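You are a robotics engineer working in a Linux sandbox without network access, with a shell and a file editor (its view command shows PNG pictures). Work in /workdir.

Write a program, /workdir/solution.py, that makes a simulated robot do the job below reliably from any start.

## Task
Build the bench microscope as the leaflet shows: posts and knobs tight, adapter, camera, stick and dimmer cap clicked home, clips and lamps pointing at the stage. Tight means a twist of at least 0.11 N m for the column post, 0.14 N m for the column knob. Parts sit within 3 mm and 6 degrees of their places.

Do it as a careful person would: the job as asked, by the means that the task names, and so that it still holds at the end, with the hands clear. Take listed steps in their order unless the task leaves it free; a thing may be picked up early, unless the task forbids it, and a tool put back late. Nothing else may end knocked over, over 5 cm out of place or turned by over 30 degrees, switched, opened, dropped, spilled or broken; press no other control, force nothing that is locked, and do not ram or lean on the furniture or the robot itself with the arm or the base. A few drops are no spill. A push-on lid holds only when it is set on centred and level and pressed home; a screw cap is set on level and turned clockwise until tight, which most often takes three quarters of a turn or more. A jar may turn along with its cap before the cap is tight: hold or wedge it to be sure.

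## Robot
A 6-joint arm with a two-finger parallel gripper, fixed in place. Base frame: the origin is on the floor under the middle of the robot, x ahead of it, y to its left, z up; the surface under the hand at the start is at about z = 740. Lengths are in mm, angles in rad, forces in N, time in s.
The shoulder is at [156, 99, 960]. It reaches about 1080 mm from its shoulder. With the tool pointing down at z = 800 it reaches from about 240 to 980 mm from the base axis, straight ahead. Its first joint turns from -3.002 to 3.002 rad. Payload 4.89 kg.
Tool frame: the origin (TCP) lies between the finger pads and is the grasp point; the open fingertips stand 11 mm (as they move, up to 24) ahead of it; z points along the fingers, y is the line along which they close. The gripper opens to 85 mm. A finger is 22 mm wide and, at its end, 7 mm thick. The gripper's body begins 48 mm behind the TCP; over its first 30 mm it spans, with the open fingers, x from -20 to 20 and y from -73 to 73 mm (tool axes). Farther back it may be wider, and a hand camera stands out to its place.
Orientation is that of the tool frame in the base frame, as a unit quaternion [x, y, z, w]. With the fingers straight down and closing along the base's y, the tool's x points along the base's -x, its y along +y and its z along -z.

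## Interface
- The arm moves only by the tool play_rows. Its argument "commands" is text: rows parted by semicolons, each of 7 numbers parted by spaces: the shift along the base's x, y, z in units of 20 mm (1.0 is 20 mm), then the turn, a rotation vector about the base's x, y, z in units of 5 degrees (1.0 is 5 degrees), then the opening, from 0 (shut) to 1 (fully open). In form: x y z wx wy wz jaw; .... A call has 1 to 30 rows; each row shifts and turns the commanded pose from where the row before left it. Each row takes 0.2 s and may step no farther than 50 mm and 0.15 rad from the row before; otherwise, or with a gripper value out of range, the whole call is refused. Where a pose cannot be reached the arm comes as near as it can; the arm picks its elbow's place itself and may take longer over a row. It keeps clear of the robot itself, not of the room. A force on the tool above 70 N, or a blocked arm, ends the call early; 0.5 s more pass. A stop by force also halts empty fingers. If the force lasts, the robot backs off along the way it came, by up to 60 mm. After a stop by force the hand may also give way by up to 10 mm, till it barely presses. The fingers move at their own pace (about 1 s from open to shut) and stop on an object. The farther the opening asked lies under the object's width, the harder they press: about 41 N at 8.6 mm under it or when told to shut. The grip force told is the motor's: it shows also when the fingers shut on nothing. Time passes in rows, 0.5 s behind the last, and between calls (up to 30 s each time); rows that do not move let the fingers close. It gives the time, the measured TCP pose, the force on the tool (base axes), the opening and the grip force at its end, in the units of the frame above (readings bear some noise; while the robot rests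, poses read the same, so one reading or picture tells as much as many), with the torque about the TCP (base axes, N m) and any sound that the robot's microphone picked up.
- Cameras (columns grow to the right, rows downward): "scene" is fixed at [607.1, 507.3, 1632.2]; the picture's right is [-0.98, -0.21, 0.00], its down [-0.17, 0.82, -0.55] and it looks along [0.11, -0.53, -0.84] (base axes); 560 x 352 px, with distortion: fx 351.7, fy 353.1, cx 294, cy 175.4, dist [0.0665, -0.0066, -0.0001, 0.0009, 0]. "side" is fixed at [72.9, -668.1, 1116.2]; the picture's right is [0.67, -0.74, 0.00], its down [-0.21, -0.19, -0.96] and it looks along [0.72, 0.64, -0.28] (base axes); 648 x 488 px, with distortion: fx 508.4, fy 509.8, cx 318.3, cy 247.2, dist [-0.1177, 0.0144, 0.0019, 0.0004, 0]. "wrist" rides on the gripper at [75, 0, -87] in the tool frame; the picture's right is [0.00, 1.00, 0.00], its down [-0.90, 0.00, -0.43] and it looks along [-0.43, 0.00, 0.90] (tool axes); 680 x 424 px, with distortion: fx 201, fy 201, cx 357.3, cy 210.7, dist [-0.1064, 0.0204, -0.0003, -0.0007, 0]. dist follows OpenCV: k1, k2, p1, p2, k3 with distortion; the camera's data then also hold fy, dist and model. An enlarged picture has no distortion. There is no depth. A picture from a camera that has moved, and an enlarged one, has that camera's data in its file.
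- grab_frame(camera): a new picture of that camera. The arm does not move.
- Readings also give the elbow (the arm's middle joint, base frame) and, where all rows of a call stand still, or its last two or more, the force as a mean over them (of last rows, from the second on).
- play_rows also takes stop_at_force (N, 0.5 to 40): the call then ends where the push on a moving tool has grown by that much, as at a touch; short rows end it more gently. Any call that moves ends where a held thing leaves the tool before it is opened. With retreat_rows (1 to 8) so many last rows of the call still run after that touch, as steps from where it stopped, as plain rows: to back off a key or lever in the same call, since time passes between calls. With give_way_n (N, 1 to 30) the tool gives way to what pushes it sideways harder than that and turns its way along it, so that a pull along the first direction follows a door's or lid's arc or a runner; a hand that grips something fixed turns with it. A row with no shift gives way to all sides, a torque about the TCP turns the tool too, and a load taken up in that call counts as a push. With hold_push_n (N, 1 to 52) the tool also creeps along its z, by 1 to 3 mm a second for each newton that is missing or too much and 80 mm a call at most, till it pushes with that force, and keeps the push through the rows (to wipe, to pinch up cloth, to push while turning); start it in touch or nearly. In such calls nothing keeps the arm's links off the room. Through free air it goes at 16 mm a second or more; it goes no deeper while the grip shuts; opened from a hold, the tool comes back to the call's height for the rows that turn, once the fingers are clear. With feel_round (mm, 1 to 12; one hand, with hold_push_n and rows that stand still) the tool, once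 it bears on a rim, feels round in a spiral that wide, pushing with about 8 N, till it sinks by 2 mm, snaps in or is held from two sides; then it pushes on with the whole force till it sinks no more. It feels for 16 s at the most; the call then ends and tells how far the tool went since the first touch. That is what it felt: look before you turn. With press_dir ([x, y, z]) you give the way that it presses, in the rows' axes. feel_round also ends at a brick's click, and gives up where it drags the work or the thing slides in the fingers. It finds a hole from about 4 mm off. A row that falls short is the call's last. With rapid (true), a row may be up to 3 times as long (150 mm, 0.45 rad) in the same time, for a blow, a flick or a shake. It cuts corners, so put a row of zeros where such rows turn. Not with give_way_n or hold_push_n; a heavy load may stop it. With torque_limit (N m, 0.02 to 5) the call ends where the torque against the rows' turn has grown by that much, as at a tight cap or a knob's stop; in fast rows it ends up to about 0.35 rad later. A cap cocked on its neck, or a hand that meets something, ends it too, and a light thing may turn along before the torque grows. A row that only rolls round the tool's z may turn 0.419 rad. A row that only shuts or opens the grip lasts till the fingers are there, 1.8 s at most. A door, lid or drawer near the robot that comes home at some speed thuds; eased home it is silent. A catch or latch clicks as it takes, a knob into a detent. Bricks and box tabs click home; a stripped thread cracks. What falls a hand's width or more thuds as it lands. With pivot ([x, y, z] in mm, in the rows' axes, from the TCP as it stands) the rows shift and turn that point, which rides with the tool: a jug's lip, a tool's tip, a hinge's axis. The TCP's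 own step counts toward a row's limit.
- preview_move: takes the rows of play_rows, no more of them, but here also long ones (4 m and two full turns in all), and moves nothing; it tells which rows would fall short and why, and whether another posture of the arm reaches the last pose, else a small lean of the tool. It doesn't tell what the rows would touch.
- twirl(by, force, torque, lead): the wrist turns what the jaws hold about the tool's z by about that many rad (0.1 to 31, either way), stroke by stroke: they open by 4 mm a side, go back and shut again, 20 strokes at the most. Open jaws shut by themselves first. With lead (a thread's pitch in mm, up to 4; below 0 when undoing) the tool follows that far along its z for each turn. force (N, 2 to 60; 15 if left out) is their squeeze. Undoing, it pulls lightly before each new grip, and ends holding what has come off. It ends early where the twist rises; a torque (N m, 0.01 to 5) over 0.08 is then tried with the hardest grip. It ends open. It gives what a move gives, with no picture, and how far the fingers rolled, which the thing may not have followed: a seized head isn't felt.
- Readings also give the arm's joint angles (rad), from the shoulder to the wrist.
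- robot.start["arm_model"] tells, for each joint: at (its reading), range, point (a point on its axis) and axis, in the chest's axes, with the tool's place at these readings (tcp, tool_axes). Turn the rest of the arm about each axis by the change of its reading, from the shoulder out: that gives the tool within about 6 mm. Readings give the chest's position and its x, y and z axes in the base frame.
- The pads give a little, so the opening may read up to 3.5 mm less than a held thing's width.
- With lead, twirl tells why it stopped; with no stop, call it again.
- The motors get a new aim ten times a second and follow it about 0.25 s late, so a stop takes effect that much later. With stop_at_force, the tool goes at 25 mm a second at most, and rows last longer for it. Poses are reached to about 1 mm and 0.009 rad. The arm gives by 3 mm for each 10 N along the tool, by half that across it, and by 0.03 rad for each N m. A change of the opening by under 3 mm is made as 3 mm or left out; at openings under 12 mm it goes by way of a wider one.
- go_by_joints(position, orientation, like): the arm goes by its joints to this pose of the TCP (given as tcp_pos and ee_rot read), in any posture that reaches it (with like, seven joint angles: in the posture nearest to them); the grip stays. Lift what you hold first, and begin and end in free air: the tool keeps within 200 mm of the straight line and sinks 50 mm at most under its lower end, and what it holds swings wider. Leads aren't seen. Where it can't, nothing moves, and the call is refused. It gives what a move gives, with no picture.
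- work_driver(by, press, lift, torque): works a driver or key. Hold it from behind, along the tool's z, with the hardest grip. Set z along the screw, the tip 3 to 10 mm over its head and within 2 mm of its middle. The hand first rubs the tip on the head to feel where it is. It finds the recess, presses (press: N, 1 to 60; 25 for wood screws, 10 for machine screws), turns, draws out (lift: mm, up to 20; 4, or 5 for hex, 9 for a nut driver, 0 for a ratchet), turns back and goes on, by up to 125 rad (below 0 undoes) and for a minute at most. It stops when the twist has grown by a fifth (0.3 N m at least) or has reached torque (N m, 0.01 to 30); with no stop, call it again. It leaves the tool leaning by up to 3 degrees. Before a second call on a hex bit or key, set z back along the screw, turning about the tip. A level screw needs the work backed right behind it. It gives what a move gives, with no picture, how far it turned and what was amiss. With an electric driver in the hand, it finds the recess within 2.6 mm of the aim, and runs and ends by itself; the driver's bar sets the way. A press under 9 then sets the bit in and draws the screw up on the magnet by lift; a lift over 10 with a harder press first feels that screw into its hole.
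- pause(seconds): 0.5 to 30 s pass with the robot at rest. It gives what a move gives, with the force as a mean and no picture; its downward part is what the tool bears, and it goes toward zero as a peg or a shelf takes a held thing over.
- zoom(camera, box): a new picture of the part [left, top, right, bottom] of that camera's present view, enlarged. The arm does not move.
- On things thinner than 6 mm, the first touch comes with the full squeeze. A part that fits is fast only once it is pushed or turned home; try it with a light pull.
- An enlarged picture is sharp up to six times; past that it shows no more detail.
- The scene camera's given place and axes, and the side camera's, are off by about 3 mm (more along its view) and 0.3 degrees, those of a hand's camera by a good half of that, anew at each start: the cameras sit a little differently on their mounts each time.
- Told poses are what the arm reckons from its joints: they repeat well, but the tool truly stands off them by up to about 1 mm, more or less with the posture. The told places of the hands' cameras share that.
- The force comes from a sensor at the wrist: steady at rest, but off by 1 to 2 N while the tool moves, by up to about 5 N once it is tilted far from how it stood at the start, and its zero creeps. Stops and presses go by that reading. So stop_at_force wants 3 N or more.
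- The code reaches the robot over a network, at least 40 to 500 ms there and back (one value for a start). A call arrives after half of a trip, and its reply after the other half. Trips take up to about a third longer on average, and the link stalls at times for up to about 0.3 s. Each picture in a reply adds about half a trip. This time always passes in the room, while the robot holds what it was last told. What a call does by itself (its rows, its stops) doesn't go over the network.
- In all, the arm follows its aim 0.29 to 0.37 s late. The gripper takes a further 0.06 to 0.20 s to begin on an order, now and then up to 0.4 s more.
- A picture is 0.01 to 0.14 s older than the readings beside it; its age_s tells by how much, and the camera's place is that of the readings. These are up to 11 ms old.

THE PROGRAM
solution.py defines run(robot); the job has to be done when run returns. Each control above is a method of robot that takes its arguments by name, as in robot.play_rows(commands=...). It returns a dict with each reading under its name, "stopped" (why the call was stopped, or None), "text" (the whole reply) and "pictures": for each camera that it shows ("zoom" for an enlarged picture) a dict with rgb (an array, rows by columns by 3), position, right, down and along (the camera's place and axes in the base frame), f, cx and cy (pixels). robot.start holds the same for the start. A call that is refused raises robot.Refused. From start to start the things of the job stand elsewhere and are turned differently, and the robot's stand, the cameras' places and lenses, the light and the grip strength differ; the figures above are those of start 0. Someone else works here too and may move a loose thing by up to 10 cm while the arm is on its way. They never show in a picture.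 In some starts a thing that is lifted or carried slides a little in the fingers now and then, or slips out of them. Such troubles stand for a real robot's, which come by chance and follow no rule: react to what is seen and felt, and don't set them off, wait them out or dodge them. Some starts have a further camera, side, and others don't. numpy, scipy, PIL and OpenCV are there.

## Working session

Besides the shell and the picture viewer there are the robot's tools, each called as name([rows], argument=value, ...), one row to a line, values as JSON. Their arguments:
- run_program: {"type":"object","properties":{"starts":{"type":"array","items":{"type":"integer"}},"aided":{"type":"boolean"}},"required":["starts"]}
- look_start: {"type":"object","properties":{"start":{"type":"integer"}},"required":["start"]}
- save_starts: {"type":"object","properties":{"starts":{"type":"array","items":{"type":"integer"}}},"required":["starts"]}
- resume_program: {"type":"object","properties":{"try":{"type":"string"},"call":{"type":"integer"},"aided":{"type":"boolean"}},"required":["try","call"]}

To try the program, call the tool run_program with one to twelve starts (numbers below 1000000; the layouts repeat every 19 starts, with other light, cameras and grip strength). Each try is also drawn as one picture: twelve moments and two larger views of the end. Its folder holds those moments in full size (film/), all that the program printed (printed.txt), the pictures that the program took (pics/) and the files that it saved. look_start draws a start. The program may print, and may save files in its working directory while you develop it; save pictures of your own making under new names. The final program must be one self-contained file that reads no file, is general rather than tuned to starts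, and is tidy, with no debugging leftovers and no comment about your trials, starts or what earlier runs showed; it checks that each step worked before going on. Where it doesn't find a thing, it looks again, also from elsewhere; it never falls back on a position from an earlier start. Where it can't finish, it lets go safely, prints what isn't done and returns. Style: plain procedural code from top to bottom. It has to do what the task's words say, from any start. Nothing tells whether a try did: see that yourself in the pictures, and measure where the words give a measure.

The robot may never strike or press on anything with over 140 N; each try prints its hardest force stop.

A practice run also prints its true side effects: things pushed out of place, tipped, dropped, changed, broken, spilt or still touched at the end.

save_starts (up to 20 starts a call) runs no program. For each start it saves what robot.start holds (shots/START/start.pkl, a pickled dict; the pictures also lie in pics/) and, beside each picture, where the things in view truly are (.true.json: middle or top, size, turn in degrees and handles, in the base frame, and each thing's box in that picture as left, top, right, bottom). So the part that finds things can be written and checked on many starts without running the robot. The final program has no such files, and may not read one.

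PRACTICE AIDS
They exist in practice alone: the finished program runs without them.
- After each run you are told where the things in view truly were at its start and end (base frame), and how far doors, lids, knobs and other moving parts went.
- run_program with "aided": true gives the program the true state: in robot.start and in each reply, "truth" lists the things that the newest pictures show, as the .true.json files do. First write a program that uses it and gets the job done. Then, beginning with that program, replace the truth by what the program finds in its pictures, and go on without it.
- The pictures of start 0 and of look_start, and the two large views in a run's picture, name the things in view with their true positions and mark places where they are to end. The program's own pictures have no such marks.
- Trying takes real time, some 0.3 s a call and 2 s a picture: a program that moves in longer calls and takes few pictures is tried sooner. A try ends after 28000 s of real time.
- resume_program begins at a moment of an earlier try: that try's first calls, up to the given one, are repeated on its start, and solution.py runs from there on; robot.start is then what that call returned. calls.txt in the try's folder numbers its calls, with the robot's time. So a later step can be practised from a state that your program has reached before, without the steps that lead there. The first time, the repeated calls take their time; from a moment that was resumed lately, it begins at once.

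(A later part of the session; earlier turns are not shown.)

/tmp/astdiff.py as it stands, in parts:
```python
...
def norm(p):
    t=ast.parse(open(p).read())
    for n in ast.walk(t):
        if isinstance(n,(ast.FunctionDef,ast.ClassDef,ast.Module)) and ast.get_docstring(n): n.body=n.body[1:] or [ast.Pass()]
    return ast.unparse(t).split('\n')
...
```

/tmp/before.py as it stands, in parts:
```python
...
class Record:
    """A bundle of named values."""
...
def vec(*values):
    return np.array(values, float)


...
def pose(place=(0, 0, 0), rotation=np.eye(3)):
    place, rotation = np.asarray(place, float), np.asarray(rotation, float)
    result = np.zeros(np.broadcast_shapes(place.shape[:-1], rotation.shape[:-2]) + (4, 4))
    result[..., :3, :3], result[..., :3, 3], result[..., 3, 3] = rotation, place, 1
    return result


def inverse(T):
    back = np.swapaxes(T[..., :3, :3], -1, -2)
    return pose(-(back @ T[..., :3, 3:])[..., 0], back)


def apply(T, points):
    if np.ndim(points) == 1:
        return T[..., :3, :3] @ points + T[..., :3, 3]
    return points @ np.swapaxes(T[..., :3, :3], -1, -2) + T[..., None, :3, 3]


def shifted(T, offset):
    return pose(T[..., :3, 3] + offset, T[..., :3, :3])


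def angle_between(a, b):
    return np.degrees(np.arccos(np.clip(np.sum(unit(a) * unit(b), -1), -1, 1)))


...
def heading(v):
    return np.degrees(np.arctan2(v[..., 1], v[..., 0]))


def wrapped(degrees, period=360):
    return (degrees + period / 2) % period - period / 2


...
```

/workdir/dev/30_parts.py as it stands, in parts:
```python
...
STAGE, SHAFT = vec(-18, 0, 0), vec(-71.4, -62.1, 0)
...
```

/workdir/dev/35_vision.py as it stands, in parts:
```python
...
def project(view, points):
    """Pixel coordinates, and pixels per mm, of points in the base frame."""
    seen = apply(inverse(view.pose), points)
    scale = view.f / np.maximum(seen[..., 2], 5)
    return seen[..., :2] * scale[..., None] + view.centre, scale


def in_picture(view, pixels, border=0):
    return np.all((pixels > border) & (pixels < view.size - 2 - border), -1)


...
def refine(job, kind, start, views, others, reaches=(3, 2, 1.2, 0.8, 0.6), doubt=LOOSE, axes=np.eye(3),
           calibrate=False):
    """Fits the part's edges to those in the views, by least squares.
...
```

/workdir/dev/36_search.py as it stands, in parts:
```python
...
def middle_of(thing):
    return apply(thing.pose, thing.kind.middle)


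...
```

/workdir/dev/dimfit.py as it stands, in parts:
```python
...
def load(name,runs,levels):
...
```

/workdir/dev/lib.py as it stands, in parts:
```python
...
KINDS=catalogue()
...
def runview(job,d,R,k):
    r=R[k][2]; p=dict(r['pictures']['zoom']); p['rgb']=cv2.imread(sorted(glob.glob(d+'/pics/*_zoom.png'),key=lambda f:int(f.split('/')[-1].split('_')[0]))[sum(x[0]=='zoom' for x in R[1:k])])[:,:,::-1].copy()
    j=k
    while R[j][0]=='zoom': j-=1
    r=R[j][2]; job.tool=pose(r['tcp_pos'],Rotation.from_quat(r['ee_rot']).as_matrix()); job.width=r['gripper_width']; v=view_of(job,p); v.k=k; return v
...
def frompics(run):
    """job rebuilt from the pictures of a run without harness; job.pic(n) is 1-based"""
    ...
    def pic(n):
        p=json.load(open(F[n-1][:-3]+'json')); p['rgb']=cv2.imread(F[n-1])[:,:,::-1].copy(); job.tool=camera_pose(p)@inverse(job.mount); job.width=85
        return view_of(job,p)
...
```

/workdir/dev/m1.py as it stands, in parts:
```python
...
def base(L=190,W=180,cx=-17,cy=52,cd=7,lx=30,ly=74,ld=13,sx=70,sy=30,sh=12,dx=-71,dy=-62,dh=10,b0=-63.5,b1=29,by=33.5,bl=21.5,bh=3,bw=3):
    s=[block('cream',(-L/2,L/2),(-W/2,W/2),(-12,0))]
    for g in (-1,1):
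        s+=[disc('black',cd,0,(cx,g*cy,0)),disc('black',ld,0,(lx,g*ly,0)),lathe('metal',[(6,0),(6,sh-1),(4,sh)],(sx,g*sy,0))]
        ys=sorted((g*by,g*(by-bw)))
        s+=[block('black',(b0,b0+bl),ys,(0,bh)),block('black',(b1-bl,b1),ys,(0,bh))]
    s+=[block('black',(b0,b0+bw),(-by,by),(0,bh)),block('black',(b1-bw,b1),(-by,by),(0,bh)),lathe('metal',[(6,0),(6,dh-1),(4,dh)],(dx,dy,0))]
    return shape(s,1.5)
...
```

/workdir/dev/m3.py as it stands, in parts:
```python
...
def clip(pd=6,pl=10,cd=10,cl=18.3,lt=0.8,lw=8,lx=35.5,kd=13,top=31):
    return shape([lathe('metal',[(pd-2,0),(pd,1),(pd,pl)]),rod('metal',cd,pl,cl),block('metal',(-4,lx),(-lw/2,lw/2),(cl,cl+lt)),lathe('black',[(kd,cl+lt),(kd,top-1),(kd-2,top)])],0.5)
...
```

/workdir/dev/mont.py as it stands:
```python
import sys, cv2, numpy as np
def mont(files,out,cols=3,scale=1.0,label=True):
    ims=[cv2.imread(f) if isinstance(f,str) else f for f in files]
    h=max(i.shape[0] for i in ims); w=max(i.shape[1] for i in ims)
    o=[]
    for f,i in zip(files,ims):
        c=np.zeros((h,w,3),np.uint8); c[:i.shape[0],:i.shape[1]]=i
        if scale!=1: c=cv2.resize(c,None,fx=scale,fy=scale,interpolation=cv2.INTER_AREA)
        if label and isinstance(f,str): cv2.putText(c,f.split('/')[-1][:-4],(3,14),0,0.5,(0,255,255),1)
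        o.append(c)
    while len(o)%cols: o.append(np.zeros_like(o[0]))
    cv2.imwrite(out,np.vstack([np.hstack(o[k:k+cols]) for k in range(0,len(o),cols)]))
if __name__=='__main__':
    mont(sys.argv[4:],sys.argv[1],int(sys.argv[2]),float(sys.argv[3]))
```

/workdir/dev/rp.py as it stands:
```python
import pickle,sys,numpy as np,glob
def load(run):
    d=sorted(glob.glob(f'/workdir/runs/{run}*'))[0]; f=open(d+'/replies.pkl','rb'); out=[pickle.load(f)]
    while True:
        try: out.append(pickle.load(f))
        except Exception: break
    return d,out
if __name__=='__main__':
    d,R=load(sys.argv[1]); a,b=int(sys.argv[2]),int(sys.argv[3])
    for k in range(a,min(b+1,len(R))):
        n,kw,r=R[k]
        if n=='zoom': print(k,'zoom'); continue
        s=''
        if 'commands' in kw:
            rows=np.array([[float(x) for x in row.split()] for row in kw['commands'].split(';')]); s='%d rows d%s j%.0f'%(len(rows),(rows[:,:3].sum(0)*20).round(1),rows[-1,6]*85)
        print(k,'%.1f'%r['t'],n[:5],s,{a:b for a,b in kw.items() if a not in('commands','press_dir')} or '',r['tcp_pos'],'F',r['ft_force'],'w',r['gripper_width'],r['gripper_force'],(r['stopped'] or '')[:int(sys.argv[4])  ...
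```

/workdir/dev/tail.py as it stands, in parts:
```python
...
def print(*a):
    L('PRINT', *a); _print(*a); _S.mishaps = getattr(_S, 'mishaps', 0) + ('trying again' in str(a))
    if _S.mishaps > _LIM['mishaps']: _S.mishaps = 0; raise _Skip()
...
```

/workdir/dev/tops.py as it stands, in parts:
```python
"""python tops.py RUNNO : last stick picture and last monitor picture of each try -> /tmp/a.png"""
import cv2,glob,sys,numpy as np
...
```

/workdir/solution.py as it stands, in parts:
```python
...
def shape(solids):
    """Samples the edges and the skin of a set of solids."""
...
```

run_program(starts=[138,139,140,141,142,143,144,145,146,147])

```text
start 138: the program ran to its end; ended at 2085 s after 979 calls; force stops 0; side effects: none; picture: runs/042_start138/film.png
truly, at the start (base frame, mm): stage plate middle [600.0, 193.0, 760.0], turned -88.0 degrees; stage clip middle [597.0, 372.0, 751.0], turned -58.0 degrees; spacer tube middle [873.0, 382.0, 777.0], turned 36.0 degrees; stage clip middle [535.0, 270.0, 753.0], turned 78.0 degrees; spacer tube middle [860.0, 184.0, 777.0], turned -25.0 degrees; lens arm middle [758.0, 208.0, 765.0], turned -90.0 degrees; ring light middle [858.0, -163.0, 760.0], turned 82.0 degrees; zoom lens middle [745.0, -223.0, 790.0], turned -173.0 degrees; small monitor middle [797.0, -132.0, 787.0], turned -90.0 degrees; side lamp middle [798.0, -222.0, 786.0], turned 180.0 degrees; side lamp middle [798.0, -282.0, 786.0], turned 180.0 degrees; column post middle [805.0, 350.0, 800.0], turned 180.0 degrees; column post middle [805.0, 306.0, 800.0], turned 180.0 degrees; column knob middle [724.0, 313.0, 760.0], turned 0.0 degrees; column knob middle [624.0, 277.0, 760.0], turned -8.0 degrees; mount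 adapter middle [631.0, -257.0, 759.0], turned 86.0 degrees
truly, at the end (base frame, mm): stage plate middle [652.0, 27.0, 770.0], turned -90.0 degrees; stage clip middle [653.0, -10.0, 771.0], turned 87.0 degrees; spacer tube middle [739.0, 58.0, 803.0], turned 117.0 degrees; stage clip middle [652.0, 65.0, 771.0], turned -90.0 degrees; spacer tube middle [739.0, -2.0, 803.0], turned -70.0 degrees; lens arm middle [689.0, 42.0, 856.0], turned -90.0 degrees; ring light middle [653.0, 27.0, 854.0], turned 67.0 degrees; zoom lens middle [653.0, 27.0, 868.0], turned -158.0 degrees; small monitor middle [712.0, 87.0, 899.0], turned -90.0 degrees; side lamp middle [700.0, 100.0, 790.0], turned -123.0 degrees; side lamp middle [699.0, -44.0, 790.0], turned 123.0 degrees; column post middle [738.0, -2.0, 819.0], turned 112.0 degrees; column post middle [739.0, 58.0, 819.0], turned 171.0 degrees; column knob middle [739.0, 58.0, 872.0], turned -70.0 degrees; column knob middle [738.0, -2.0, 872.0], turned -124.0 degrees; mount adapter middle [652.0, 27.0, 913.0], turned 101.0 degrees
stage plate: the stage plate slipped out of the fingers; trying again
stage clip: the stage clip slipped out of the fingers; trying again
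The microscope is built.

start 139: the program ran to its end; ended at 1707 s after 910 calls; force stops 0; side effects: none; picture: runs/042_start139/film.png
truly, at the start (base frame, mm): stage plate middle [700.0, 93.0, 760.0], turned -88.0 degrees; stage clip middle [721.0, 280.0, 752.0], turned -90.0 degrees; spacer tube middle [959.0, 278.0, 777.0], turned 25.0 degrees; stage clip middle [731.0, 196.0, 753.0], turned -131.0 degrees; spacer tube middle [640.0, 236.0, 785.0], turned -180.0 degrees; lens arm middle [858.0, 108.0, 765.0], turned -90.0 degrees; ring light middle [957.0, -171.0, 760.0], turned -180.0 degrees; zoom lens middle [797.0, -241.0, 790.0], turned 109.0 degrees; small monitor middle [897.0, -232.0, 787.0], turned -90.0 degrees; side lamp middle [936.0, -243.0, 784.0], turned 159.0 degrees; side lamp middle [953.0, -366.0, 776.0], turned -7.0 degrees; column post middle [905.0, 250.0, 800.0], turned -180.0 degrees; column post middle [905.0, 206.0, 800.0], turned -180.0 degrees; column knob middle [857.0, 288.0, 752.0], turned -171.0 degrees; column knob middle [770.0, 186.0, 760.0], turned -180.0 degrees; mount adapter middle [748.0, -349.0, 759.0], turned -19.0 degrees
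truly, at the end (base frame, mm): stage plate middle [753.0, -71.0, 770.0], turned -90.0 degrees; stage clip middle [752.0, -34.0, 771.0], turned -91.0 degrees; spacer tube middle [839.0, -101.0, 803.0], turned 130.0 degrees; stage clip middle [753.0, -108.0, 771.0], turned 90.0 degrees; spacer tube middle [839.0, -42.0, 803.0], turned 75.0 degrees; lens arm middle [790.0, -57.0, 856.0], turned -90.0 degrees; ring light middle [753.0, -71.0, 854.0], turned -180.0 degrees; zoom lens middle [753.0, -70.0, 868.0], turned 124.0 degrees; small monitor middle [813.0, -12.0, 898.0], turned -90.0 degrees; side lamp middle [800.0, 0.0, 790.0], turned -123.0 degrees; side lamp middle [800.0, -144.0, 790.0], turned 123.0 degrees; column post middle [839.0, -101.0, 819.0], turned 111.0 degrees; column post middle [839.0, -41.0, 819.0], turned 169.0 degrees; column knob middle [839.0, -41.0, 872.0], turned 78.0 degrees; column knob middle [839.0, -101.0, 872.0], turned 172.0 degrees; mount adapter middle [752.0, -70.0, 913.0], turned -18.0 degrees
The microscope is built.

start 140: the program ran to its end; ended at 1862 s after 1025 calls; force stops 0; side effects: none; picture: runs/042_start140/film.png
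truly, at the start (base frame, mm): stage plate middle [550.0, 193.0, 760.0], turned -88.0 degrees; stage clip middle [607.0, 341.0, 753.0], turned -153.0 degrees; spacer tube middle [699.0, 435.0, 753.0], turned -178.0 degrees; stage clip middle [495.0, 305.0, 753.0], turned 67.0 degrees; spacer tube middle [707.0, 297.0, 785.0], turned -6.0 degrees; lens arm middle [708.0, 208.0, 765.0], turned -90.0 degrees; ring light middle [806.0, 5.0, 761.0], turned 9.0 degrees; zoom lens middle [655.0, -204.0, 790.0], turned -90.0 degrees; small monitor middle [747.0, -132.0, 787.0], turned -90.0 degrees; side lamp middle [748.0, -222.0, 786.0], turned -180.0 degrees; side lamp middle [702.0, -256.0, 784.0], turned 121.0 degrees; column post middle [755.0, 350.0, 800.0], turned -180.0 degrees; column post middle [755.0, 306.0, 800.0], turned -180.0 degrees; column knob middle [652.0, 393.0, 753.0], turned -175.0 degrees; column knob middle [620.0, 286.0, 760.0], turned -180.0 degrees; mount adapter middle [626.0, -293.0, 759.0], turned -61.0 degrees
truly, at the end (base frame, mm): stage plate middle [603.0, 29.0, 770.0], turned -90.0 degrees; stage clip middle [602.0, 66.0, 771.0], turned -89.0 degrees; spacer tube middle [688.0, 59.0, 803.0], turned 180.0 degrees; stage clip middle [602.0, -9.0, 771.0], turned 89.0 degrees; spacer tube middle [688.0, -1.0, 803.0], turned -20.0 degrees; lens arm middle [639.0, 44.0, 856.0], turned -91.0 degrees; ring light middle [603.0, 30.0, 854.0], turned -5.0 degrees; zoom lens middle [602.0, 31.0, 868.0], turned -74.0 degrees; small monitor middle [663.0, 88.0, 899.0], turned -90.0 degrees; side lamp middle [649.0, -43.0, 790.0], turned 123.0 degrees; side lamp middle [649.0, 101.0, 790.0], turned -123.0 degrees; column post middle [688.0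, -1.0, 819.0], turned 111.0 degrees; column post middle [688.0, 59.0, 819.0], turned 171.0 degrees; column knob middle [688.0, 59.0, 872.0], turned 124.0 degrees; column knob middle [688.0, -1.0, 872.0], turned 171.0 degrees; mount adapter middle [601.0, 31.0, 913.0], turned -29.0 degrees
monitor: the monitor slipped out of the fingers; trying again
The microscope is built.

start 141: the program ran to its end; ended at 2066 s after 963 calls; force stops 0; side effects: none; picture: runs/042_start141/film.png
truly, at the start (base frame, mm): stage plate middle [600.0, 93.0, 760.0], turned -88.0 degrees; stage clip middle [536.0, 242.0, 756.0], turned -34.0 degrees; spacer tube middle [860.0, 281.0, 777.0], turned 179.0 degrees; stage clip middle [586.0, 180.0, 761.0], turned 56.0 degrees; spacer tube middle [734.0, 329.0, 753.0], turned -1.0 degrees; lens arm middle [758.0, 108.0, 765.0], turned -90.0 degrees; ring light middle [824.0, -91.0, 764.0], turned -91.0 degrees; zoom lens middle [683.0, -380.0, 790.0], turned 117.0 degrees; small monitor middle [797.0, -232.0, 787.0], turned -90.0 degrees; side lamp middle [750.0, -304.0, 784.0], turned -103.0 degrees; side lamp middle [745.0, -348.0, 784.0], turned -170.0 degrees; column post middle [805.0, 250.0, 800.0], turned 180.0 degrees; column post middle [805.0, 206.0, 800.0], turned 180.0 degrees; column knob middle [629.0, 233.0, 760.0], turned -100.0 degrees; column knob middle [670.0, 186.0, 760.0], turned 180.0 degrees; mount adapter middle [618.0, -397.0, 759.0], turned -98.0 degrees
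truly, at the end (base frame, mm): stage plate middle [652.0, -72.0, 770.0], turned -90.0 degrees; stage clip middle [653.0, -35.0, 771.0], turned -87.0 degrees; spacer tube middle [739.0, -102.0, 803.0], turned 74.0 degrees; stage clip middle [653.0, -109.0, 771.0], turned 91.0 degrees; spacer tube middle [739.0, -42.0, 803.0], turned 166.0 degrees; lens arm middle [689.0, -58.0, 856.0], turned -89.0 degrees; ring light middle [653.0, -74.0, 854.0], turned -150.0 degrees; zoom lens middle [653.0, -74.0, 868.0], turned 148.0 degrees; small monitor middle [712.0, -13.0, 899.0], turned -89.0 degrees; side lamp middle [700.0, 0.0, 790.0], turned -123.0 degrees; side lamp middle [700.0, -144.0, 790.0], turned 123.0 degrees; column post middle [739.0, -102.0, 819.0], turned -96.0 degrees; column post middle [739.0, -42.0, 819.0], turned 165.0 degrees; column knob middle [739.0, -102.0, 872.0], turned -135.0 degrees; column knob middle [739.0, -42.0, 872.0], turned 171.0 degrees; mount adapter middle [652.0, -74.0, 913.0], turned -67.0 degrees
column post: the column post slipped out of the fingers; trying again
The microscope is built.

start 142: the program ran to its end; ended at 4005 s after 1821 calls; force stops 0; side effects: scope clip0 on the floor; picture: runs/042_start142/film.png
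truly, at the start (base frame, mm): stage plate middle [550.0, 143.0, 760.0], turned -88.0 degrees; stage clip middle [489.0, 309.0, 751.0], turned -47.0 degrees; spacer tube middle [825.0, 98.0, 777.0], turned 21.0 degrees; stage clip middle [551.0, 279.0, 753.0], turned 120.0 degrees; spacer tube middle [707.0, 279.0, 785.0], turned 139.0 degrees; lens arm middle [708.0, 158.0, 765.0], turned -90.0 degrees; ring light middle [770.0, -85.0, 764.0], turned 142.0 degrees; zoom lens middle [593.0, -328.0, 790.0], turned 124.0 degrees; small monitor middle [747.0, -182.0, 787.0], turned -90.0 degrees; side lamp middle [789.0, -207.0, 784.0], turned 6.0 degrees; side lamp middle [810.0, -298.0, 776.0], turned 57.0 degrees; column post middle [755.0, 300.0, 800.0], turned 180.0 degrees; column post middle [755.0, 256.0, 800.0], turned 180.0 degrees; column knob middle [613.0, 350.0, 753.0], turned 26.0 degrees; column knob middle [620.0, 236.0, 760.0], turned 180.0 degrees; mount adapter middle [689.0, -324.0, 759.0], turned 43.0 degrees
truly, at the end (base frame, mm): stage plate middle [602.0, -22.0, 770.0], turned -90.0 degrees; stage clip middle [751.0, 388.0, 5.0], turned -59.0 degrees; spacer tube middle [689.0, -51.0, 803.0], turned 20.0 degrees; stage clip middle [602.0, -59.0, 771.0], turned 91.0 degrees; spacer tube middle [689.0, 9.0, 803.0], turned 139.0 degrees; lens arm middle [640.0, -7.0, 856.0], turned -90.0 degrees; ring light middle [604.0, -22.0, 854.0], turned 113.0 degrees; zoom lens middle [604.0, -22.0, 868.0], turned 153.0 degrees; small monitor middle [663.0, 38.0, 899.0], turned -90.0 degrees; side lamp middle [649.0, -94.0, 790.0], turned 123.0 degrees; side lamp middle [649.0, 51.0, 790.0], turned -123.0 degrees; column post middle [689.0, -52.0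, 819.0], turned 112.0 degrees; column post middle [689.0, 8.0, 819.0], turned 155.0 degrees; column knob middle [689.0, 8.0, 872.0], turned -22.0 degrees; column knob middle [689.0, -52.0, 872.0], turned 168.0 degrees; mount adapter middle [603.0, -22.0, 913.0], turned 72.0 degrees
stage clip: the stage clip slipped out of the fingers; trying again
stage clip: the fingers did not close on the stage clip; trying again
camera: the fingers did not close on the camera; trying again
Not done: stage clip

start 143: the program ran to its end; ended at 2506 s after 1321 calls; force stops 0; side effects: none; picture: runs/042_start143/film.png
truly, at the start (base frame, mm): stage plate middle [650.0, 93.0, 760.0], turned -88.0 degrees; stage clip middle [648.0, 259.0, 753.0], turned 128.0 degrees; spacer tube middle [746.0, 229.0, 785.0], turned 77.0 degrees; stage clip middle [554.0, 186.0, 748.0], turned 118.0 degrees; spacer tube middle [863.0, -1.0, 785.0], turned 118.0 degrees; lens arm middle [808.0, 108.0, 765.0], turned -90.0 degrees; ring light middle [744.0, -221.0, 764.0], turned -91.0 degrees; zoom lens middle [738.0, -294.0, 790.0], turned 34.0 degrees; small monitor middle [847.0, -232.0, 787.0], turned -90.0 degrees; side lamp middle [921.0, -254.0, 776.0], turned 83.0 degrees; side lamp middle [894.0, -437.0, 755.0], turned -130.0 degrees; column post middle [855.0, 250.0, 800.0], turned 180.0 degrees; column post middle [855.0, 206.0, 800.0], turned 180.0 degrees; column knob middle [729.0, 277.0, 760.0], turned 81.0 degrees; column knob middle [694.0, 229.0, 760.0], turned 94.0 degrees; mount adapter middle [748.0, -367.0, 759.0], turned -178.0 degrees
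truly, at the end (base frame, mm): stage plate middle [703.0, -71.0, 770.0], turned -90.0 degrees; stage clip middle [703.0, -34.0, 771.0], turned -91.0 degrees; spacer tube middle [789.0, -102.0, 803.0], turned 61.0 degrees; stage clip middle [703.0, -109.0, 771.0], turned 90.0 degrees; spacer tube middle [789.0, -42.0, 803.0], turned 135.0 degrees; lens arm middle [740.0, -56.0, 856.0], turned -90.0 degrees; ring light middle [704.0, -71.0, 854.0], turned -46.0 degrees; zoom lens middle [704.0, -70.0, 868.0], turned 49.0 degrees; small monitor middle [764.0, -12.0, 899.0], turned -91.0 degrees; side lamp middle [750.0, -143.0, 790.0], turned 123.0 degrees; side lamp middle [750.0, 1.0, 790.0], turned -123.0 degrees; column post middle [789.0, -102.0, 819.0], turned 109.0 degrees; column post middle [789.0, -42.0, 819.0], turned 164.0 degrees; column knob middle [789.0, -102.0, 872.0], turned 19.0 degrees; column knob middle [789.0, -42.0, 872.0], turned 61.0 degrees; mount adapter middle [703.0, -70.0, 913.0], turned -149.0 degrees
dimmer cap: the dimmer cap slipped out of the fingers; trying again
dimmer cap: the dimmer cap does not go in; trying again
column knob: the fingers did not close on the column knob; trying again
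The microscope is built.

start 144: the program ran to its end; ended at 1926 s after 904 calls; force stops 0; side effects: none; picture: runs/042_start144/film.png
truly, at the start (base frame, mm): stage plate middle [550.0, 143.0, 760.0], turned -88.0 degrees; stage clip middle [539.0, 343.0, 747.0], turned 28.0 degrees; spacer tube middle [482.0, 268.0, 785.0], turned 78.0 degrees; stage clip middle [537.0, 212.0, 753.0], turned 168.0 degrees; spacer tube middle [824.0, 80.0, 777.0], turned 31.0 degrees; lens arm middle [708.0, 158.0, 765.0], turned -90.0 degrees; ring light middle [655.0, -170.0, 764.0], turned -90.0 degrees; zoom lens middle [655.0, -254.0, 790.0], turned -90.0 degrees; small monitor middle [747.0, -182.0, 787.0], turned -90.0 degrees; side lamp middle [782.0, -239.0, 784.0], turned 89.0 degrees; side lamp middle [717.0, -355.0, 784.0], turned 75.0 degrees; column post middle [755.0, 300.0, 800.0], turned 180.0 degrees; column post middle [755.0, 256.0, 800.0], turned 180.0 degrees; column knob middle [626.0, 316.0, 760.0], turned -120.0 degrees; column knob middle [597.0, 248.0, 760.0], turned 20.0 degrees; mount adapter middle [594.0, -323.0, 759.0], turned -131.0 degrees
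truly, at the end (base frame, mm): stage plate middle [602.0, -23.0, 770.0], turned -90.0 degrees; stage clip middle [603.0, -60.0, 771.0], turned 90.0 degrees; spacer tube middle [688.0, 7.0, 803.0], turned 34.0 degrees; stage clip middle [602.0, 15.0, 771.0], turned -88.0 degrees; spacer tube middle [688.0, -52.0, 803.0], turned -59.0 degrees; lens arm middle [639.0, -8.0, 856.0], turned -90.0 degrees; ring light middle [601.0, -24.0, 854.0], turned -60.0 degrees; zoom lens middle [601.0, -24.0, 868.0], turned -74.0 degrees; small monitor middle [662.0, 36.0, 899.0], turned -90.0 degrees; side lamp middle [650.0, 49.0, 790.0], turned -123.0 degrees; side lamp middle [648.0, -95.0, 790.0], turned 124.0 degrees; column post middle [688.0, -52.0, 819.0], turned 111.0 degrees; column post middle [688.0, 8.0, 819.0], turned 156.0 degrees; column knob middle [688.0, 8.0, 872.0], turned 132.0 degrees; column knob middle [688.0, -52.0, 872.0], turned -18.0 degrees; mount adapter middle [600.0, -24.0, 913.0], turned -115.0 degrees
The microscope is built.

start 145: the program ran to its end; ended at 2378 s after 1130 calls; force stops 0; side effects: none; picture: runs/042_start145/film.png
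truly, at the start (base frame, mm): stage plate middle [600.0, 43.0, 760.0], turned -88.0 degrees; stage clip middle [590.0, 188.0, 767.0], turned 0.0 degrees; spacer tube middle [528.0, 239.0, 777.0], turned -77.0 degrees; stage clip middle [570.0, 108.0, 753.0], turned 143.0 degrees; spacer tube middle [875.0, 113.0, 777.0], turned -144.0 degrees; lens arm middle [758.0, 58.0, 765.0], turned -90.0 degrees; ring light middle [820.0, -162.0, 764.0], turned -138.0 degrees; zoom lens middle [705.0, -305.0, 790.0], turned 41.0 degrees; small monitor middle [797.0, -282.0, 787.0], turned -90.0 degrees; side lamp middle [849.0, -371.0, 776.0], turned -107.0 degrees; side lamp middle [761.0, -430.0, 784.0], turned -160.0 degrees; column post middle [805.0, 200.0, 800.0], turned -180.0 degrees; column post middle [805.0, 156.0, 800.0], turned -180.0 degrees; column knob middle [687.0, 213.0, 760.0], turned 46.0 degrees; column knob middle [642.0, 146.0, 760.0], turned -69.0 degrees; mount adapter middle [650.0, -423.0, 759.0], turned -17.0 degrees
truly, at the end (base frame, mm): stage plate middle [652.0, -121.0, 770.0], turned -90.0 degrees; stage clip middle [653.0, -159.0, 771.0], turned 90.0 degrees; spacer tube middle [739.0, -91.0, 803.0], turned 178.0 degrees; stage clip middle [653.0, -85.0, 771.0], turned -88.0 degrees; spacer tube middle [739.0, -151.0, 803.0], turned 171.0 degrees; lens arm middle [690.0, -107.0, 856.0], turned -90.0 degrees; ring light middle [654.0, -121.0, 854.0], turned 57.0 degrees; zoom lens middle [654.0, -121.0, 868.0], turned 42.0 degrees; small monitor middle [713.0, -62.0, 899.0], turned -89.0 degrees; side lamp middle [699.0, -49.0, 790.0], turned -123.0 degrees; side lamp middle [699.0, -193.0, 790.0], turned 123.0 degrees; column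 post middle [739.0, -151.0, 819.0], turned 93.0 degrees; column post middle [739.0, -91.0, 819.0], turned 156.0 degrees; column knob middle [739.0, -91.0, 872.0], turned 5.0 degrees; column knob middle [739.0, -151.0, 872.0], turned -100.0 degrees; mount adapter middle [653.0, -121.0, 913.0], turned 13.0 degrees
dimmer cap: the fingers did not close on the dimmer cap; trying again
dimmer cap: the dimmer cap slipped out of the fingers; trying again
stage clip: the fingers did not close on the stage clip; trying again
The microscope is built.

start 146: the program ran to its end; ended at 1960 s after 986 calls; force stops 0; side effects: none; picture: runs/042_start146/film.png
truly, at the start (base frame, mm): stage plate middle [500.0, 93.0, 760.0], turned -88.0 degrees; stage clip middle [509.0, 283.0, 755.0], turned -62.0 degrees; spacer tube middle [733.0, -11.0, 785.0], turned -133.0 degrees; stage clip middle [401.0, 251.0, 748.0], turned 122.0 degrees; spacer tube middle [768.0, 119.0, 777.0], turned -166.0 degrees; lens arm middle [658.0, 108.0, 765.0], turned -90.0 degrees; ring light middle [413.0, -317.0, 760.0], turned -132.0 degrees; zoom lens middle [708.0, -113.0, 790.0], turned -157.0 degrees; small monitor middle [697.0, -232.0, 787.0], turned -90.0 degrees; side lamp middle [648.0, -305.0, 784.0], turned 154.0 degrees; side lamp middle [738.0, -368.0, 784.0], turned -1.0 degrees; column post middle [705.0, 250.0, 800.0], turned -180.0 degrees; column post middle [705.0, 206.0, 800.0], turned -180.0 degrees; column knob middle [543.0, 328.0, 752.0], turned 160.0 degrees; column knob middle [513.0, 198.0, 760.0], turned 65.0 degrees; mount adapter middle [525.0, -383.0, 759.0], turned 73.0 degrees
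truly, at the end (base frame, mm): stage plate middle [552.0, -71.0, 770.0], turned -90.0 degrees; stage clip middle [552.0, -34.0, 771.0], turned -90.0 degrees; spacer tube middle [639.0, -101.0, 803.0], turned -118.0 degrees; stage clip middle [553.0, -108.0, 771.0], turned 90.0 degrees; spacer tube middle [639.0, -41.0, 803.0], turned -166.0 degrees; lens arm middle [590.0, -57.0, 856.0], turned -90.0 degrees; ring light middle [553.0, -71.0, 854.0], turned -132.0 degrees; zoom lens middle [554.0, -71.0, 869.0], turned -171.0 degrees; small monitor middle [614.0, -12.0, 899.0], turned -90.0 degrees; side lamp middle [600.0, -143.0, 790.0], turned 123.0 degrees; side lamp middle [599.0, 1.0, 790.0], turned -123.0 degrees; column post middle [639.0, -101.0, 819.0], turned 90.0 degrees; column post middle [639.0, -41.0, 819.0], turned 170.0 degrees; column knob middle [639.0, -41.0, 872.0], turned -138.0 degrees; column knob middle [639.0, -101.0, 872.0], turned -19.0 degrees; mount adapter middle [553.0, -71.0, 914.0], turned 89.0 degrees
stage clip: the stage clip slipped out of the fingers; trying again
The microscope is built.

start 147: the program ran to its end; ended at 1944 s after 926 calls; force stops 0; side effects: none; picture: runs/042_start147/film.png
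truly, at the start (base frame, mm): stage plate middle [700.0, 93.0, 760.0], turned -88.0 degrees; stage clip middle [629.0, 220.0, 752.0], turned 153.0 degrees; spacer tube middle [843.0, 248.0, 785.0], turned -90.0 degrees; stage clip middle [713.0, 202.0, 753.0], turned -86.0 degrees; spacer tube middle [971.0, 196.0, 777.0], turned 17.0 degrees; lens arm middle [840.0, 93.0, 765.0], turned 89.0 degrees; ring light middle [805.0, -220.0, 764.0], turned -90.0 degrees; zoom lens middle [742.0, -292.0, 790.0], turned 127.0 degrees; small monitor middle [897.0, -232.0, 787.0], turned -90.0 degrees; side lamp middle [811.0, -300.0, 784.0], turned 21.0 degrees; side lamp middle [848.0, -363.0, 784.0], turned 108.0 degrees; column post middle [905.0, 250.0, 800.0], turned 180.0 degrees; column post middle [905.0, 206.0, 800.0], turned 180.0 degrees; column knob middle [770.0, 246.0, 760.0], turned 180.0 degrees; column knob middle [770.0, 186.0, 760.0], turned 180.0 degrees; mount adapter middle [730.0, -396.0, 759.0], turned 53.0 degrees
truly, at the end (base frame, mm): stage plate middle [753.0, -72.0, 770.0], turned -90.0 degrees; stage clip middle [752.0, -109.0, 771.0], turned 90.0 degrees; spacer tube middle [839.0, -42.0, 803.0], turned 165.0 degrees; stage clip middle [752.0, -35.0, 771.0], turned -91.0 degrees; spacer tube middle [839.0, -102.0, 803.0], turned 17.0 degrees; lens arm middle [790.0, -57.0, 856.0], turned -90.0 degrees; ring light middle [754.0, -72.0, 854.0], turned -30.0 degrees; zoom lens middle [754.0, -72.0, 868.0], turned 142.0 degrees; small monitor middle [813.0, -13.0, 899.0], turned -89.0 degrees; side lamp middle [800.0, -145.0, 790.0], turned 123.0 degrees; side lamp middle [799.0, 0.0, 790.0], turned -123.0 degrees; column post middle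 [839.0, -102.0, 819.0], turned 111.0 degrees; column post middle [839.0, -42.0, 819.0], turned 174.0 degrees; column knob middle [839.0, -42.0, 872.0], turned 97.0 degrees; column knob middle [839.0, -102.0, 872.0], turned 138.0 degrees; mount adapter middle [753.0, -72.0, 913.0], turned 87.0 degrees
The microscope is built.
```

```bash
cd /workdir/dev; md5sum ../solution.py; python - <<'EOF'
import cv2,glob,numpy as np,json
ims=[]
for d in sorted(glob.glob('/workdir/runs/042_start*')):
    f=sorted(glob.glob(d+'/film/*'))[-1]; im=cv2.imread(f)
    hsv=cv2.cvtColor(im,cv2.COLOR_BGR2HSV)
    ims.append(im)
print(ims[0].shape)
F=lambda d:sorted(glob.glob(d+'/pics/*_zoom.png'),key=lambda f:int(f.split('/')[-1].split('_')[0]))
out=[]
for d in sorted(glob.glob('/workdir/runs/042_start*')):
    fs=F(d); n=d.split('start')[-1]; best=[]
    # latest pictures showing the green stick and the orange cap
    for lo,hi,least in (((55,110,40),(85,255,255),1500),((8,140,90),(18,255,255),900)):
        for f in fs[::-1][:40]:
            im=cv2.imread(f); m=cv2.inRange(cv2.cvtColor(im,cv2.COLOR_BGR2HSV),lo,hi)
            k,_,st,ce=cv2.connectedComponentsWithStats(m)
            ok=[i for i in range(1,k) if st[i,4]>least and 60<ce[i][0]<620 and 50<ce[i][1]<374]
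            if ok:
                c=ce[max(ok,key=lambda i:st[i,4])]; x=int(np.clip(c[0]-190,0,im.shape[1]-380)); y=int(np.clip(c[1]-170,0,im.shape[0]-340))
                cr=cv2.resize(im[y:y+340,x:x+380],(285,255)); cv2.putText(cr,'%s -%d'%(n,len(fs)-fs.index(f)),(4,22),0,0.7,(0,255,255),2); out.append(cr); break
        else: out.append(np.zeros((255,285,3),np.uint8))
cv2.imwrite('/tmp/a.png',np.vstack([np.hstack(out[i:i+4]) for i in range(0,len(out),4)]))
EOF
```

```text
f935c0862d258bf16b9ed81c70d0a61d  ../solution.py
(400, 640, 3)
```

View /tmp/a.png

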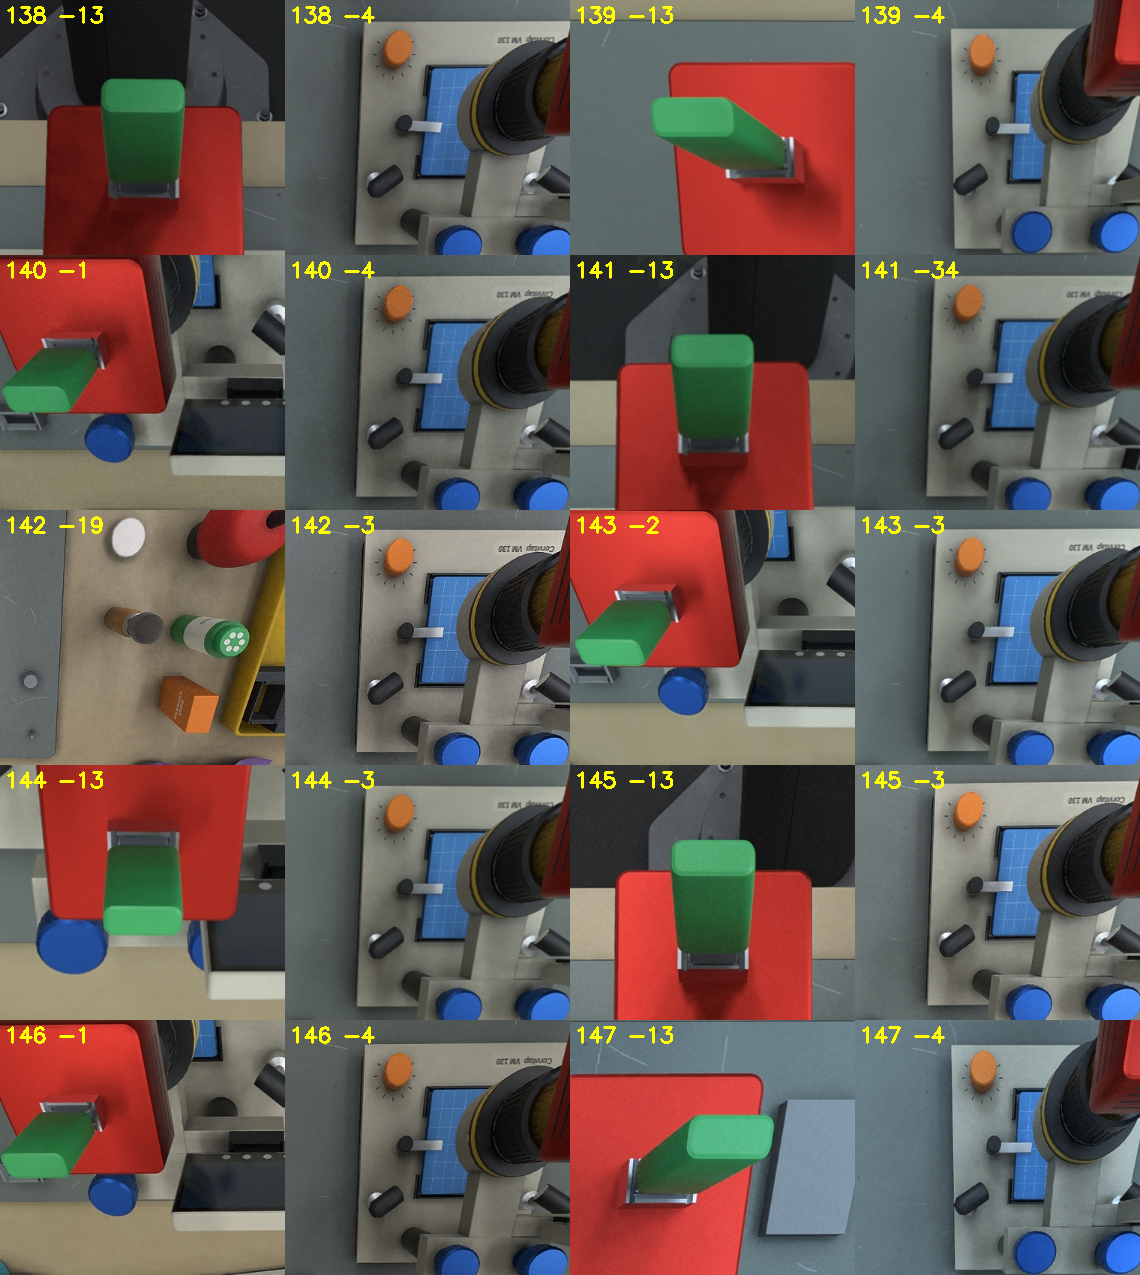

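View /workdir/runs/042_start142/film.png

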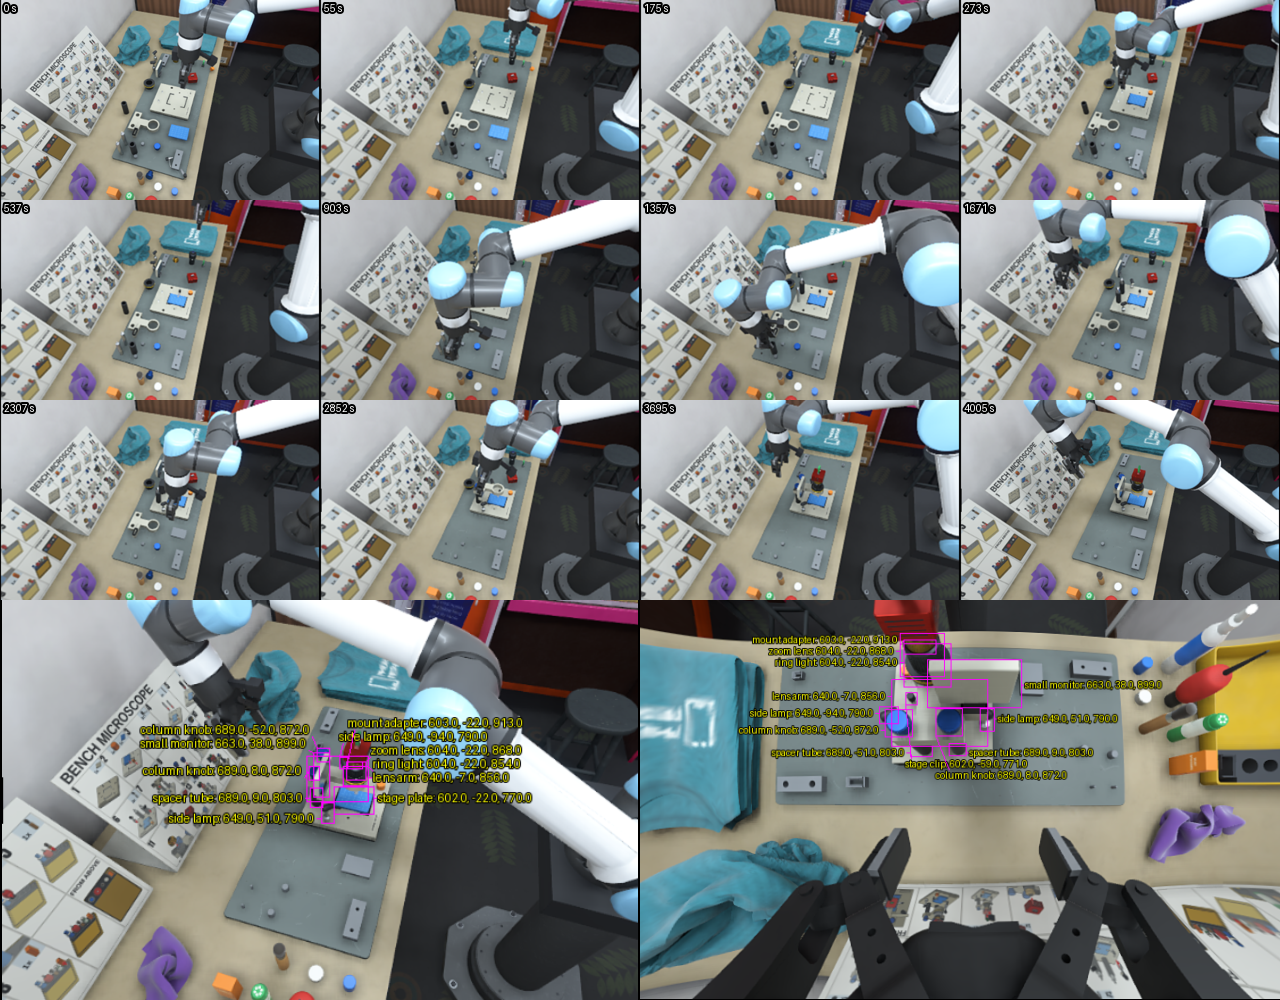

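```bash
cd /workdir/dev; export OMP_NUM_THREADS=1 OPENBLAS_NUM_THREADS=1; cat > t12.py <<'EOF'
"""measure cap, camera, stick at the end of harness-less runs, against the base frame and against their supports"""
from lib import *
for d in sys.argv[1:]:
    job=frompics(d); N=len(job.F); B=job.base.pose
    nominal={'lens arm':(68,0,74),'ring light':(-18,0,74),'zoom lens':(-18,0,61),'adapter':(-18,0,138),'camera':(-18,0,152.6),'stick':(-18,0,187.8),'dimmer cap':tuple(SHAFT)}
    T={n:Record(kind=KINDS[n],pose=B@pose(p)) for n,p in nominal.items()}
    span=range(N-17,N+1) if '142' not in d else range(N-230,N+1)
    views=[job.pic(n) for n in span]
    out=[]
    for n in ('dimmer cap','lens arm','camera','stick'):
        t=T[n]; vs=[v for v in views if in_picture(v,project(v,middle_of(t))[0],30)]
        vs=sorted(vs,key=lambda v:-project(v,middle_of(t))[1])[:6]
        others=[o for o in T.values() if o is not t]+[job.base]
        f=max((refine(job,t.kind,shifted(t.pose,vec(x,y,0)),vs,others) for x in(-2,0,2) for y in(-2,0,2)),key=lambda f:f.edges)
        off=apply(inverse(B),middle_of(f))-apply(inverse(B),middle_of(t)); t.pose=f.pose
        out.append('%s %s |%.1f| t%.1f y%.1f e%.2f'%(n.split()[-1],off.round(1),np.linalg.norm(off),angle_between(f.pose[:3,2],Z),wrapped(heading((inverse(B)@f.pose)[:3,0]),180) if t.kind.period else 0,f.edges))
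    rel=inverse(T['camera'].pose)@T['stick'].pose
    print(d[-3:],' ; '.join(out),'; stick on camera',(rel[:3,3]-35.2*Z).round(1),flush=True)
EOF
(python t12.py 042_start138 042_start139 042_start140 042_start141 > /tmp/o1.txt &  python t12.py 042_start143 042_start144 042_start145 042_start146 042_start147 > /tmp/o2.txt; wait); cat /tmp/o1.txt /tmp/o2.txt
```

```text
138 cap [-0.2  0.1 -0.1] |0.3| t0.3 y0.0 e0.84 ; arm [ 0.7 -0.1 -0.9] |1.2| t1.7 y0.1 e0.47 ; camera [-0.5 -0.1 -1.3] |1.4| t1.3 y-0.2 e0.81 ; stick [-2.2  0.2 -1.4] |2.6| t1.4 y0.4 e0.65 ; stick on camera [-1.8  0.3  0. ]
139 cap [2.3 0.1 3.6] |4.2| t4.1 y0.0 e0.89 ; arm [ 1.1  0.4 -0.7] |1.4| t1.8 y0.2 e0.44 ; camera [ 0.2  1.6 -2. ] |2.6| t1.2 y0.2 e0.83 ; stick [-0.6  1.7 -0.5] |1.9| t1.7 y-0.1 e0.65 ; stick on camera [0.  0.1 1.5]
140 cap [-0.1  0.4  0. ] |0.4| t0.7 y0.0 e0.86 ; arm [ 0.6  1.4 -0.7] |1.7| t1.6 y-0.8 e0.49 ; camera [-1.1  3.1 -1.4] |3.6| t1.4 y-0.1 e0.79 ; stick [-2.5  3.2 -1.1] |4.2| t0.6 y0.5 e0.69 ; stick on camera [-1.   0.2  0.3]
141 cap [-0.  -0.1 -0.7] |0.7| t3.6 y0.0 e0.84 ; arm [ 0.6 -0.7 -0.6] |1.1| t1.2 y0.6 e0.46 ; camera [-0.3 -1.6 -1.8] |2.4| t1.2 y0.3 e0.81 ; stick [-2.1 -1.5 -1.5] |3.0| t1.9 y0.4 e0.62 ; stick on camera [-2.1  0.2  0.3]
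143 cap [1.  0.2 0.6] |1.2| t0.5 y0.0 e0.89 ; arm [ 1.6  0.8 -1.3] |2.2| t1.5 y-0.5 e0.44 ; camera [ 0.7  1.7 -1.1] |2.2| t1.3 y-0.5 e0.80 ; stick [-0.5  1.7 -0.6] |1.9| t1.1 y-0.4 e0.69 ; stick on camera [-0.5 -0.1  0.5]
144 cap [ 0.1 -0.2  0.6] |0.7| t1.2 y0.0 e0.84 ; arm [ 0.5 -1.  -0.6] |1.2| t1.5 y0.2 e0.47 ; camera [-1.7 -1.8 -1.3] |2.8| t1.4 y-0.2 e0.79 ; stick [-2.3 -1.8 -0.5] |3.0| t2.7 y-0.6 e0.67 ; stick on camera [ 0.5 -0.1  0.8]
145 cap [0.3 0.2 0.1] |0.3| t0.4 y0.0 e0.88 ; arm [ 1.   0.5 -0.9] |1.4| t1.7 y0.3 e0.51 ; camera [ 0.6  0.6 -1.2] |1.5| t1.2 y-0.2 e0.81 ; stick [ 0.3  0.8 -0.5] |1.0| t2.2 y-0.1 e0.72 ; stick on camera [0.7 0.2 0.7]
146 cap [0.5 0.2 0.1] |0.6| t0.3 y0.0 e0.88 ; arm [ 1.5  0.1 -0.9] |1.8| t1.2 y0.1 e0.53 ; camera [ 0.4  0.4 -1.4] |1.5| t0.6 y0.1 e0.86 ; stick [-0.1  0.5  0.3] |0.6| t1.9 y0.3 e0.81 ; stick on camera [0.2 0.1 1.7]
147 cap [1.5 0.1 3. ] |3.4| t3.4 y0.0 e0.91 ; arm [ 0.8  0.2 -0.6] |1.0| t1.5 y0.3 e0.51 ; camera [ 1.1  1.  -1.8] |2.3| t1.0 y0.0 e0.84 ; stick [-0.   0.9  0.5] |1.0| t1.9 y-0.2 e0.72 ; stick on camera [-0.3 -0.1  2.3]
```

```bash
cd /workdir/dev; export OMP_NUM_THREADS=1 OPENBLAS_NUM_THREADS=1; python - <<'EOF'
import glob,json
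d='/workdir/runs/042_start142'
F=sorted(glob.glob(d+'/pics/*_zoom.png'),key=lambda f:int(f.split('/')[-1].split('_')[0]))
Z=[l.split() for l in open(d+'/calls.txt') if 'zoom' in l]
for k in range(44,125):
    j=json.load(open(F[k][:-3]+'json'))
    if abs(j['f']-440)>15 or k%6==0: print(k+1,Z[k][1],int(j['f']),[int(v) for v in j['position']],end=' | ')
EOF
```

```text
45 258.2 310 [553, -21, 914] | 46 258.9 329 [553, -21, 914] | 47 273.1 563 [583, -21, 985] | 48 276.6 719 [747, -20, 1004] | 49 281.0 1003 [465, 194, 951] | 50 284.3 1005 [465, 366, 950] | 51 287.9 958 [659, 388, 1002] | 52 291.9 1056 [613, 271, 1000] | 53 311.6 547 [613, 269, 1006] | 54 324.5 547 [475, -107, 849] | 55 325.3 339 [475, -107, 849] | 56 355.6 978 [491, -58, 949] | 57 358.9 915 [602, -190, 982] | 58 364.2 1070 [368, 310, 946] | 59 367.6 920 [489, 453, 980] | 60 370.9 1021 [643, 309, 998] | 61 375.8 1085 [443, 360, 975] | 62 400.4 389 [380, -377, 1052] | 63 403.7 390 [379, -197, 1052] | 64 407.1 391 [380, -17, 1052] | 65 410.4 391 [380, 162, 1052] | 66 413.7 391 [380, 342, 1052] | 67 416.7 391 [470, 387, 1052] | 68 420.2 391 [470, 208, 1052] | 69 423.6 391 [470, 28, 1052] | 70 426.9 389 [470, -152, 1052] | 71 430.2 391 [470, -332, 1052] | 72 433.1 391 [560, -376, 1052] | 73 436.5 391 [560, -196, 1052] | 74 439.9 391 [560, -16, 1052] | 75 443.1 391 [560, 162, 1052] | 76 446.4 391 [560, 343, 1052] | 77 449.3 391 [650, 388, 1052] | 78 452.8 391 [650, 208, 1052] | 79 456.1 390 [650, 28, 1053] | 80 459.5 391 [650, -151, 1053] | 81 462.8 391 [650, -331, 1052] | 82 465.7 391 [740, -376, 1052] | 83 469.0 391 [740, -196, 1052] | 84 472.5 391 [740, -16, 1052] | 85 475.9 391 [740, 163, 1052] | 86 479.3 390 [740, 343, 1052] | 87 508.0 391 [411, -394, 1084] | 88 511.4 391 [411, -214, 1084] | 89 514.7 391 [411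, -34, 1084] | 90 518.0 391 [411, 145, 1084] | 91 521.3 391 [411, 325, 1084] | 92 524.2 391 [500, 370, 1084] | 93 527.5 391 [501, 190, 1084] | 94 530.8 391 [501, 10, 1084] | 95 534.2 391 [501, -169, 1084] | 96 537.5 391 [501, -349, 1084] | 97 540.5 391 [591, -395, 1083] | 98 543.8 391 [591, -214, 1083] | 99 547.1 391 [591, -34, 1084] | 100 550.5 390 [591, 145, 1084] | 101 553.8 391 [590, 325, 1084] | 102 556.7 391 [681, 370, 1083] | 103 560.0 390 [681, 190, 1083] | 104 563.3 390 [681, 10, 1084] | 105 566.6 391 [681, -169, 1083] | 106 570.0 390 [682, -349, 1084] | 107 572.9 377 [772, -394, 1084] | 108 576.2 391 [771, -214, 1084] | 109 579.6 391 [772, -34, 1084] | 110 582.9 391 [772, 145, 1084] | 111 586.3 391 [772, 325, 1084] | 112 616.9 997 [796, -231, 984] | 113 620.2 905 [766, -403, 967] | 114 623.6 1067 [644, -270, 950] | 115 627.4 958 [748, -271, 966] | 116 630.3 915 [765, -404, 968] | 117 634.1 935 [811, -149, 985] | 118 639.4 390 [433, -404, 1031] | 119 642.7 391 [433, -224, 1031] | 120 646.1 390 [433, -44, 1031] | 121 649.4 390 [433, 136, 1031] | 122 652.8 391 [433, 315, 1031] | 123 655.7 390 [523, 360, 1031] | 124 659.1 390 [523, 180, 1031] | 125 662.3 390 [522, 0, 1031] | 
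```

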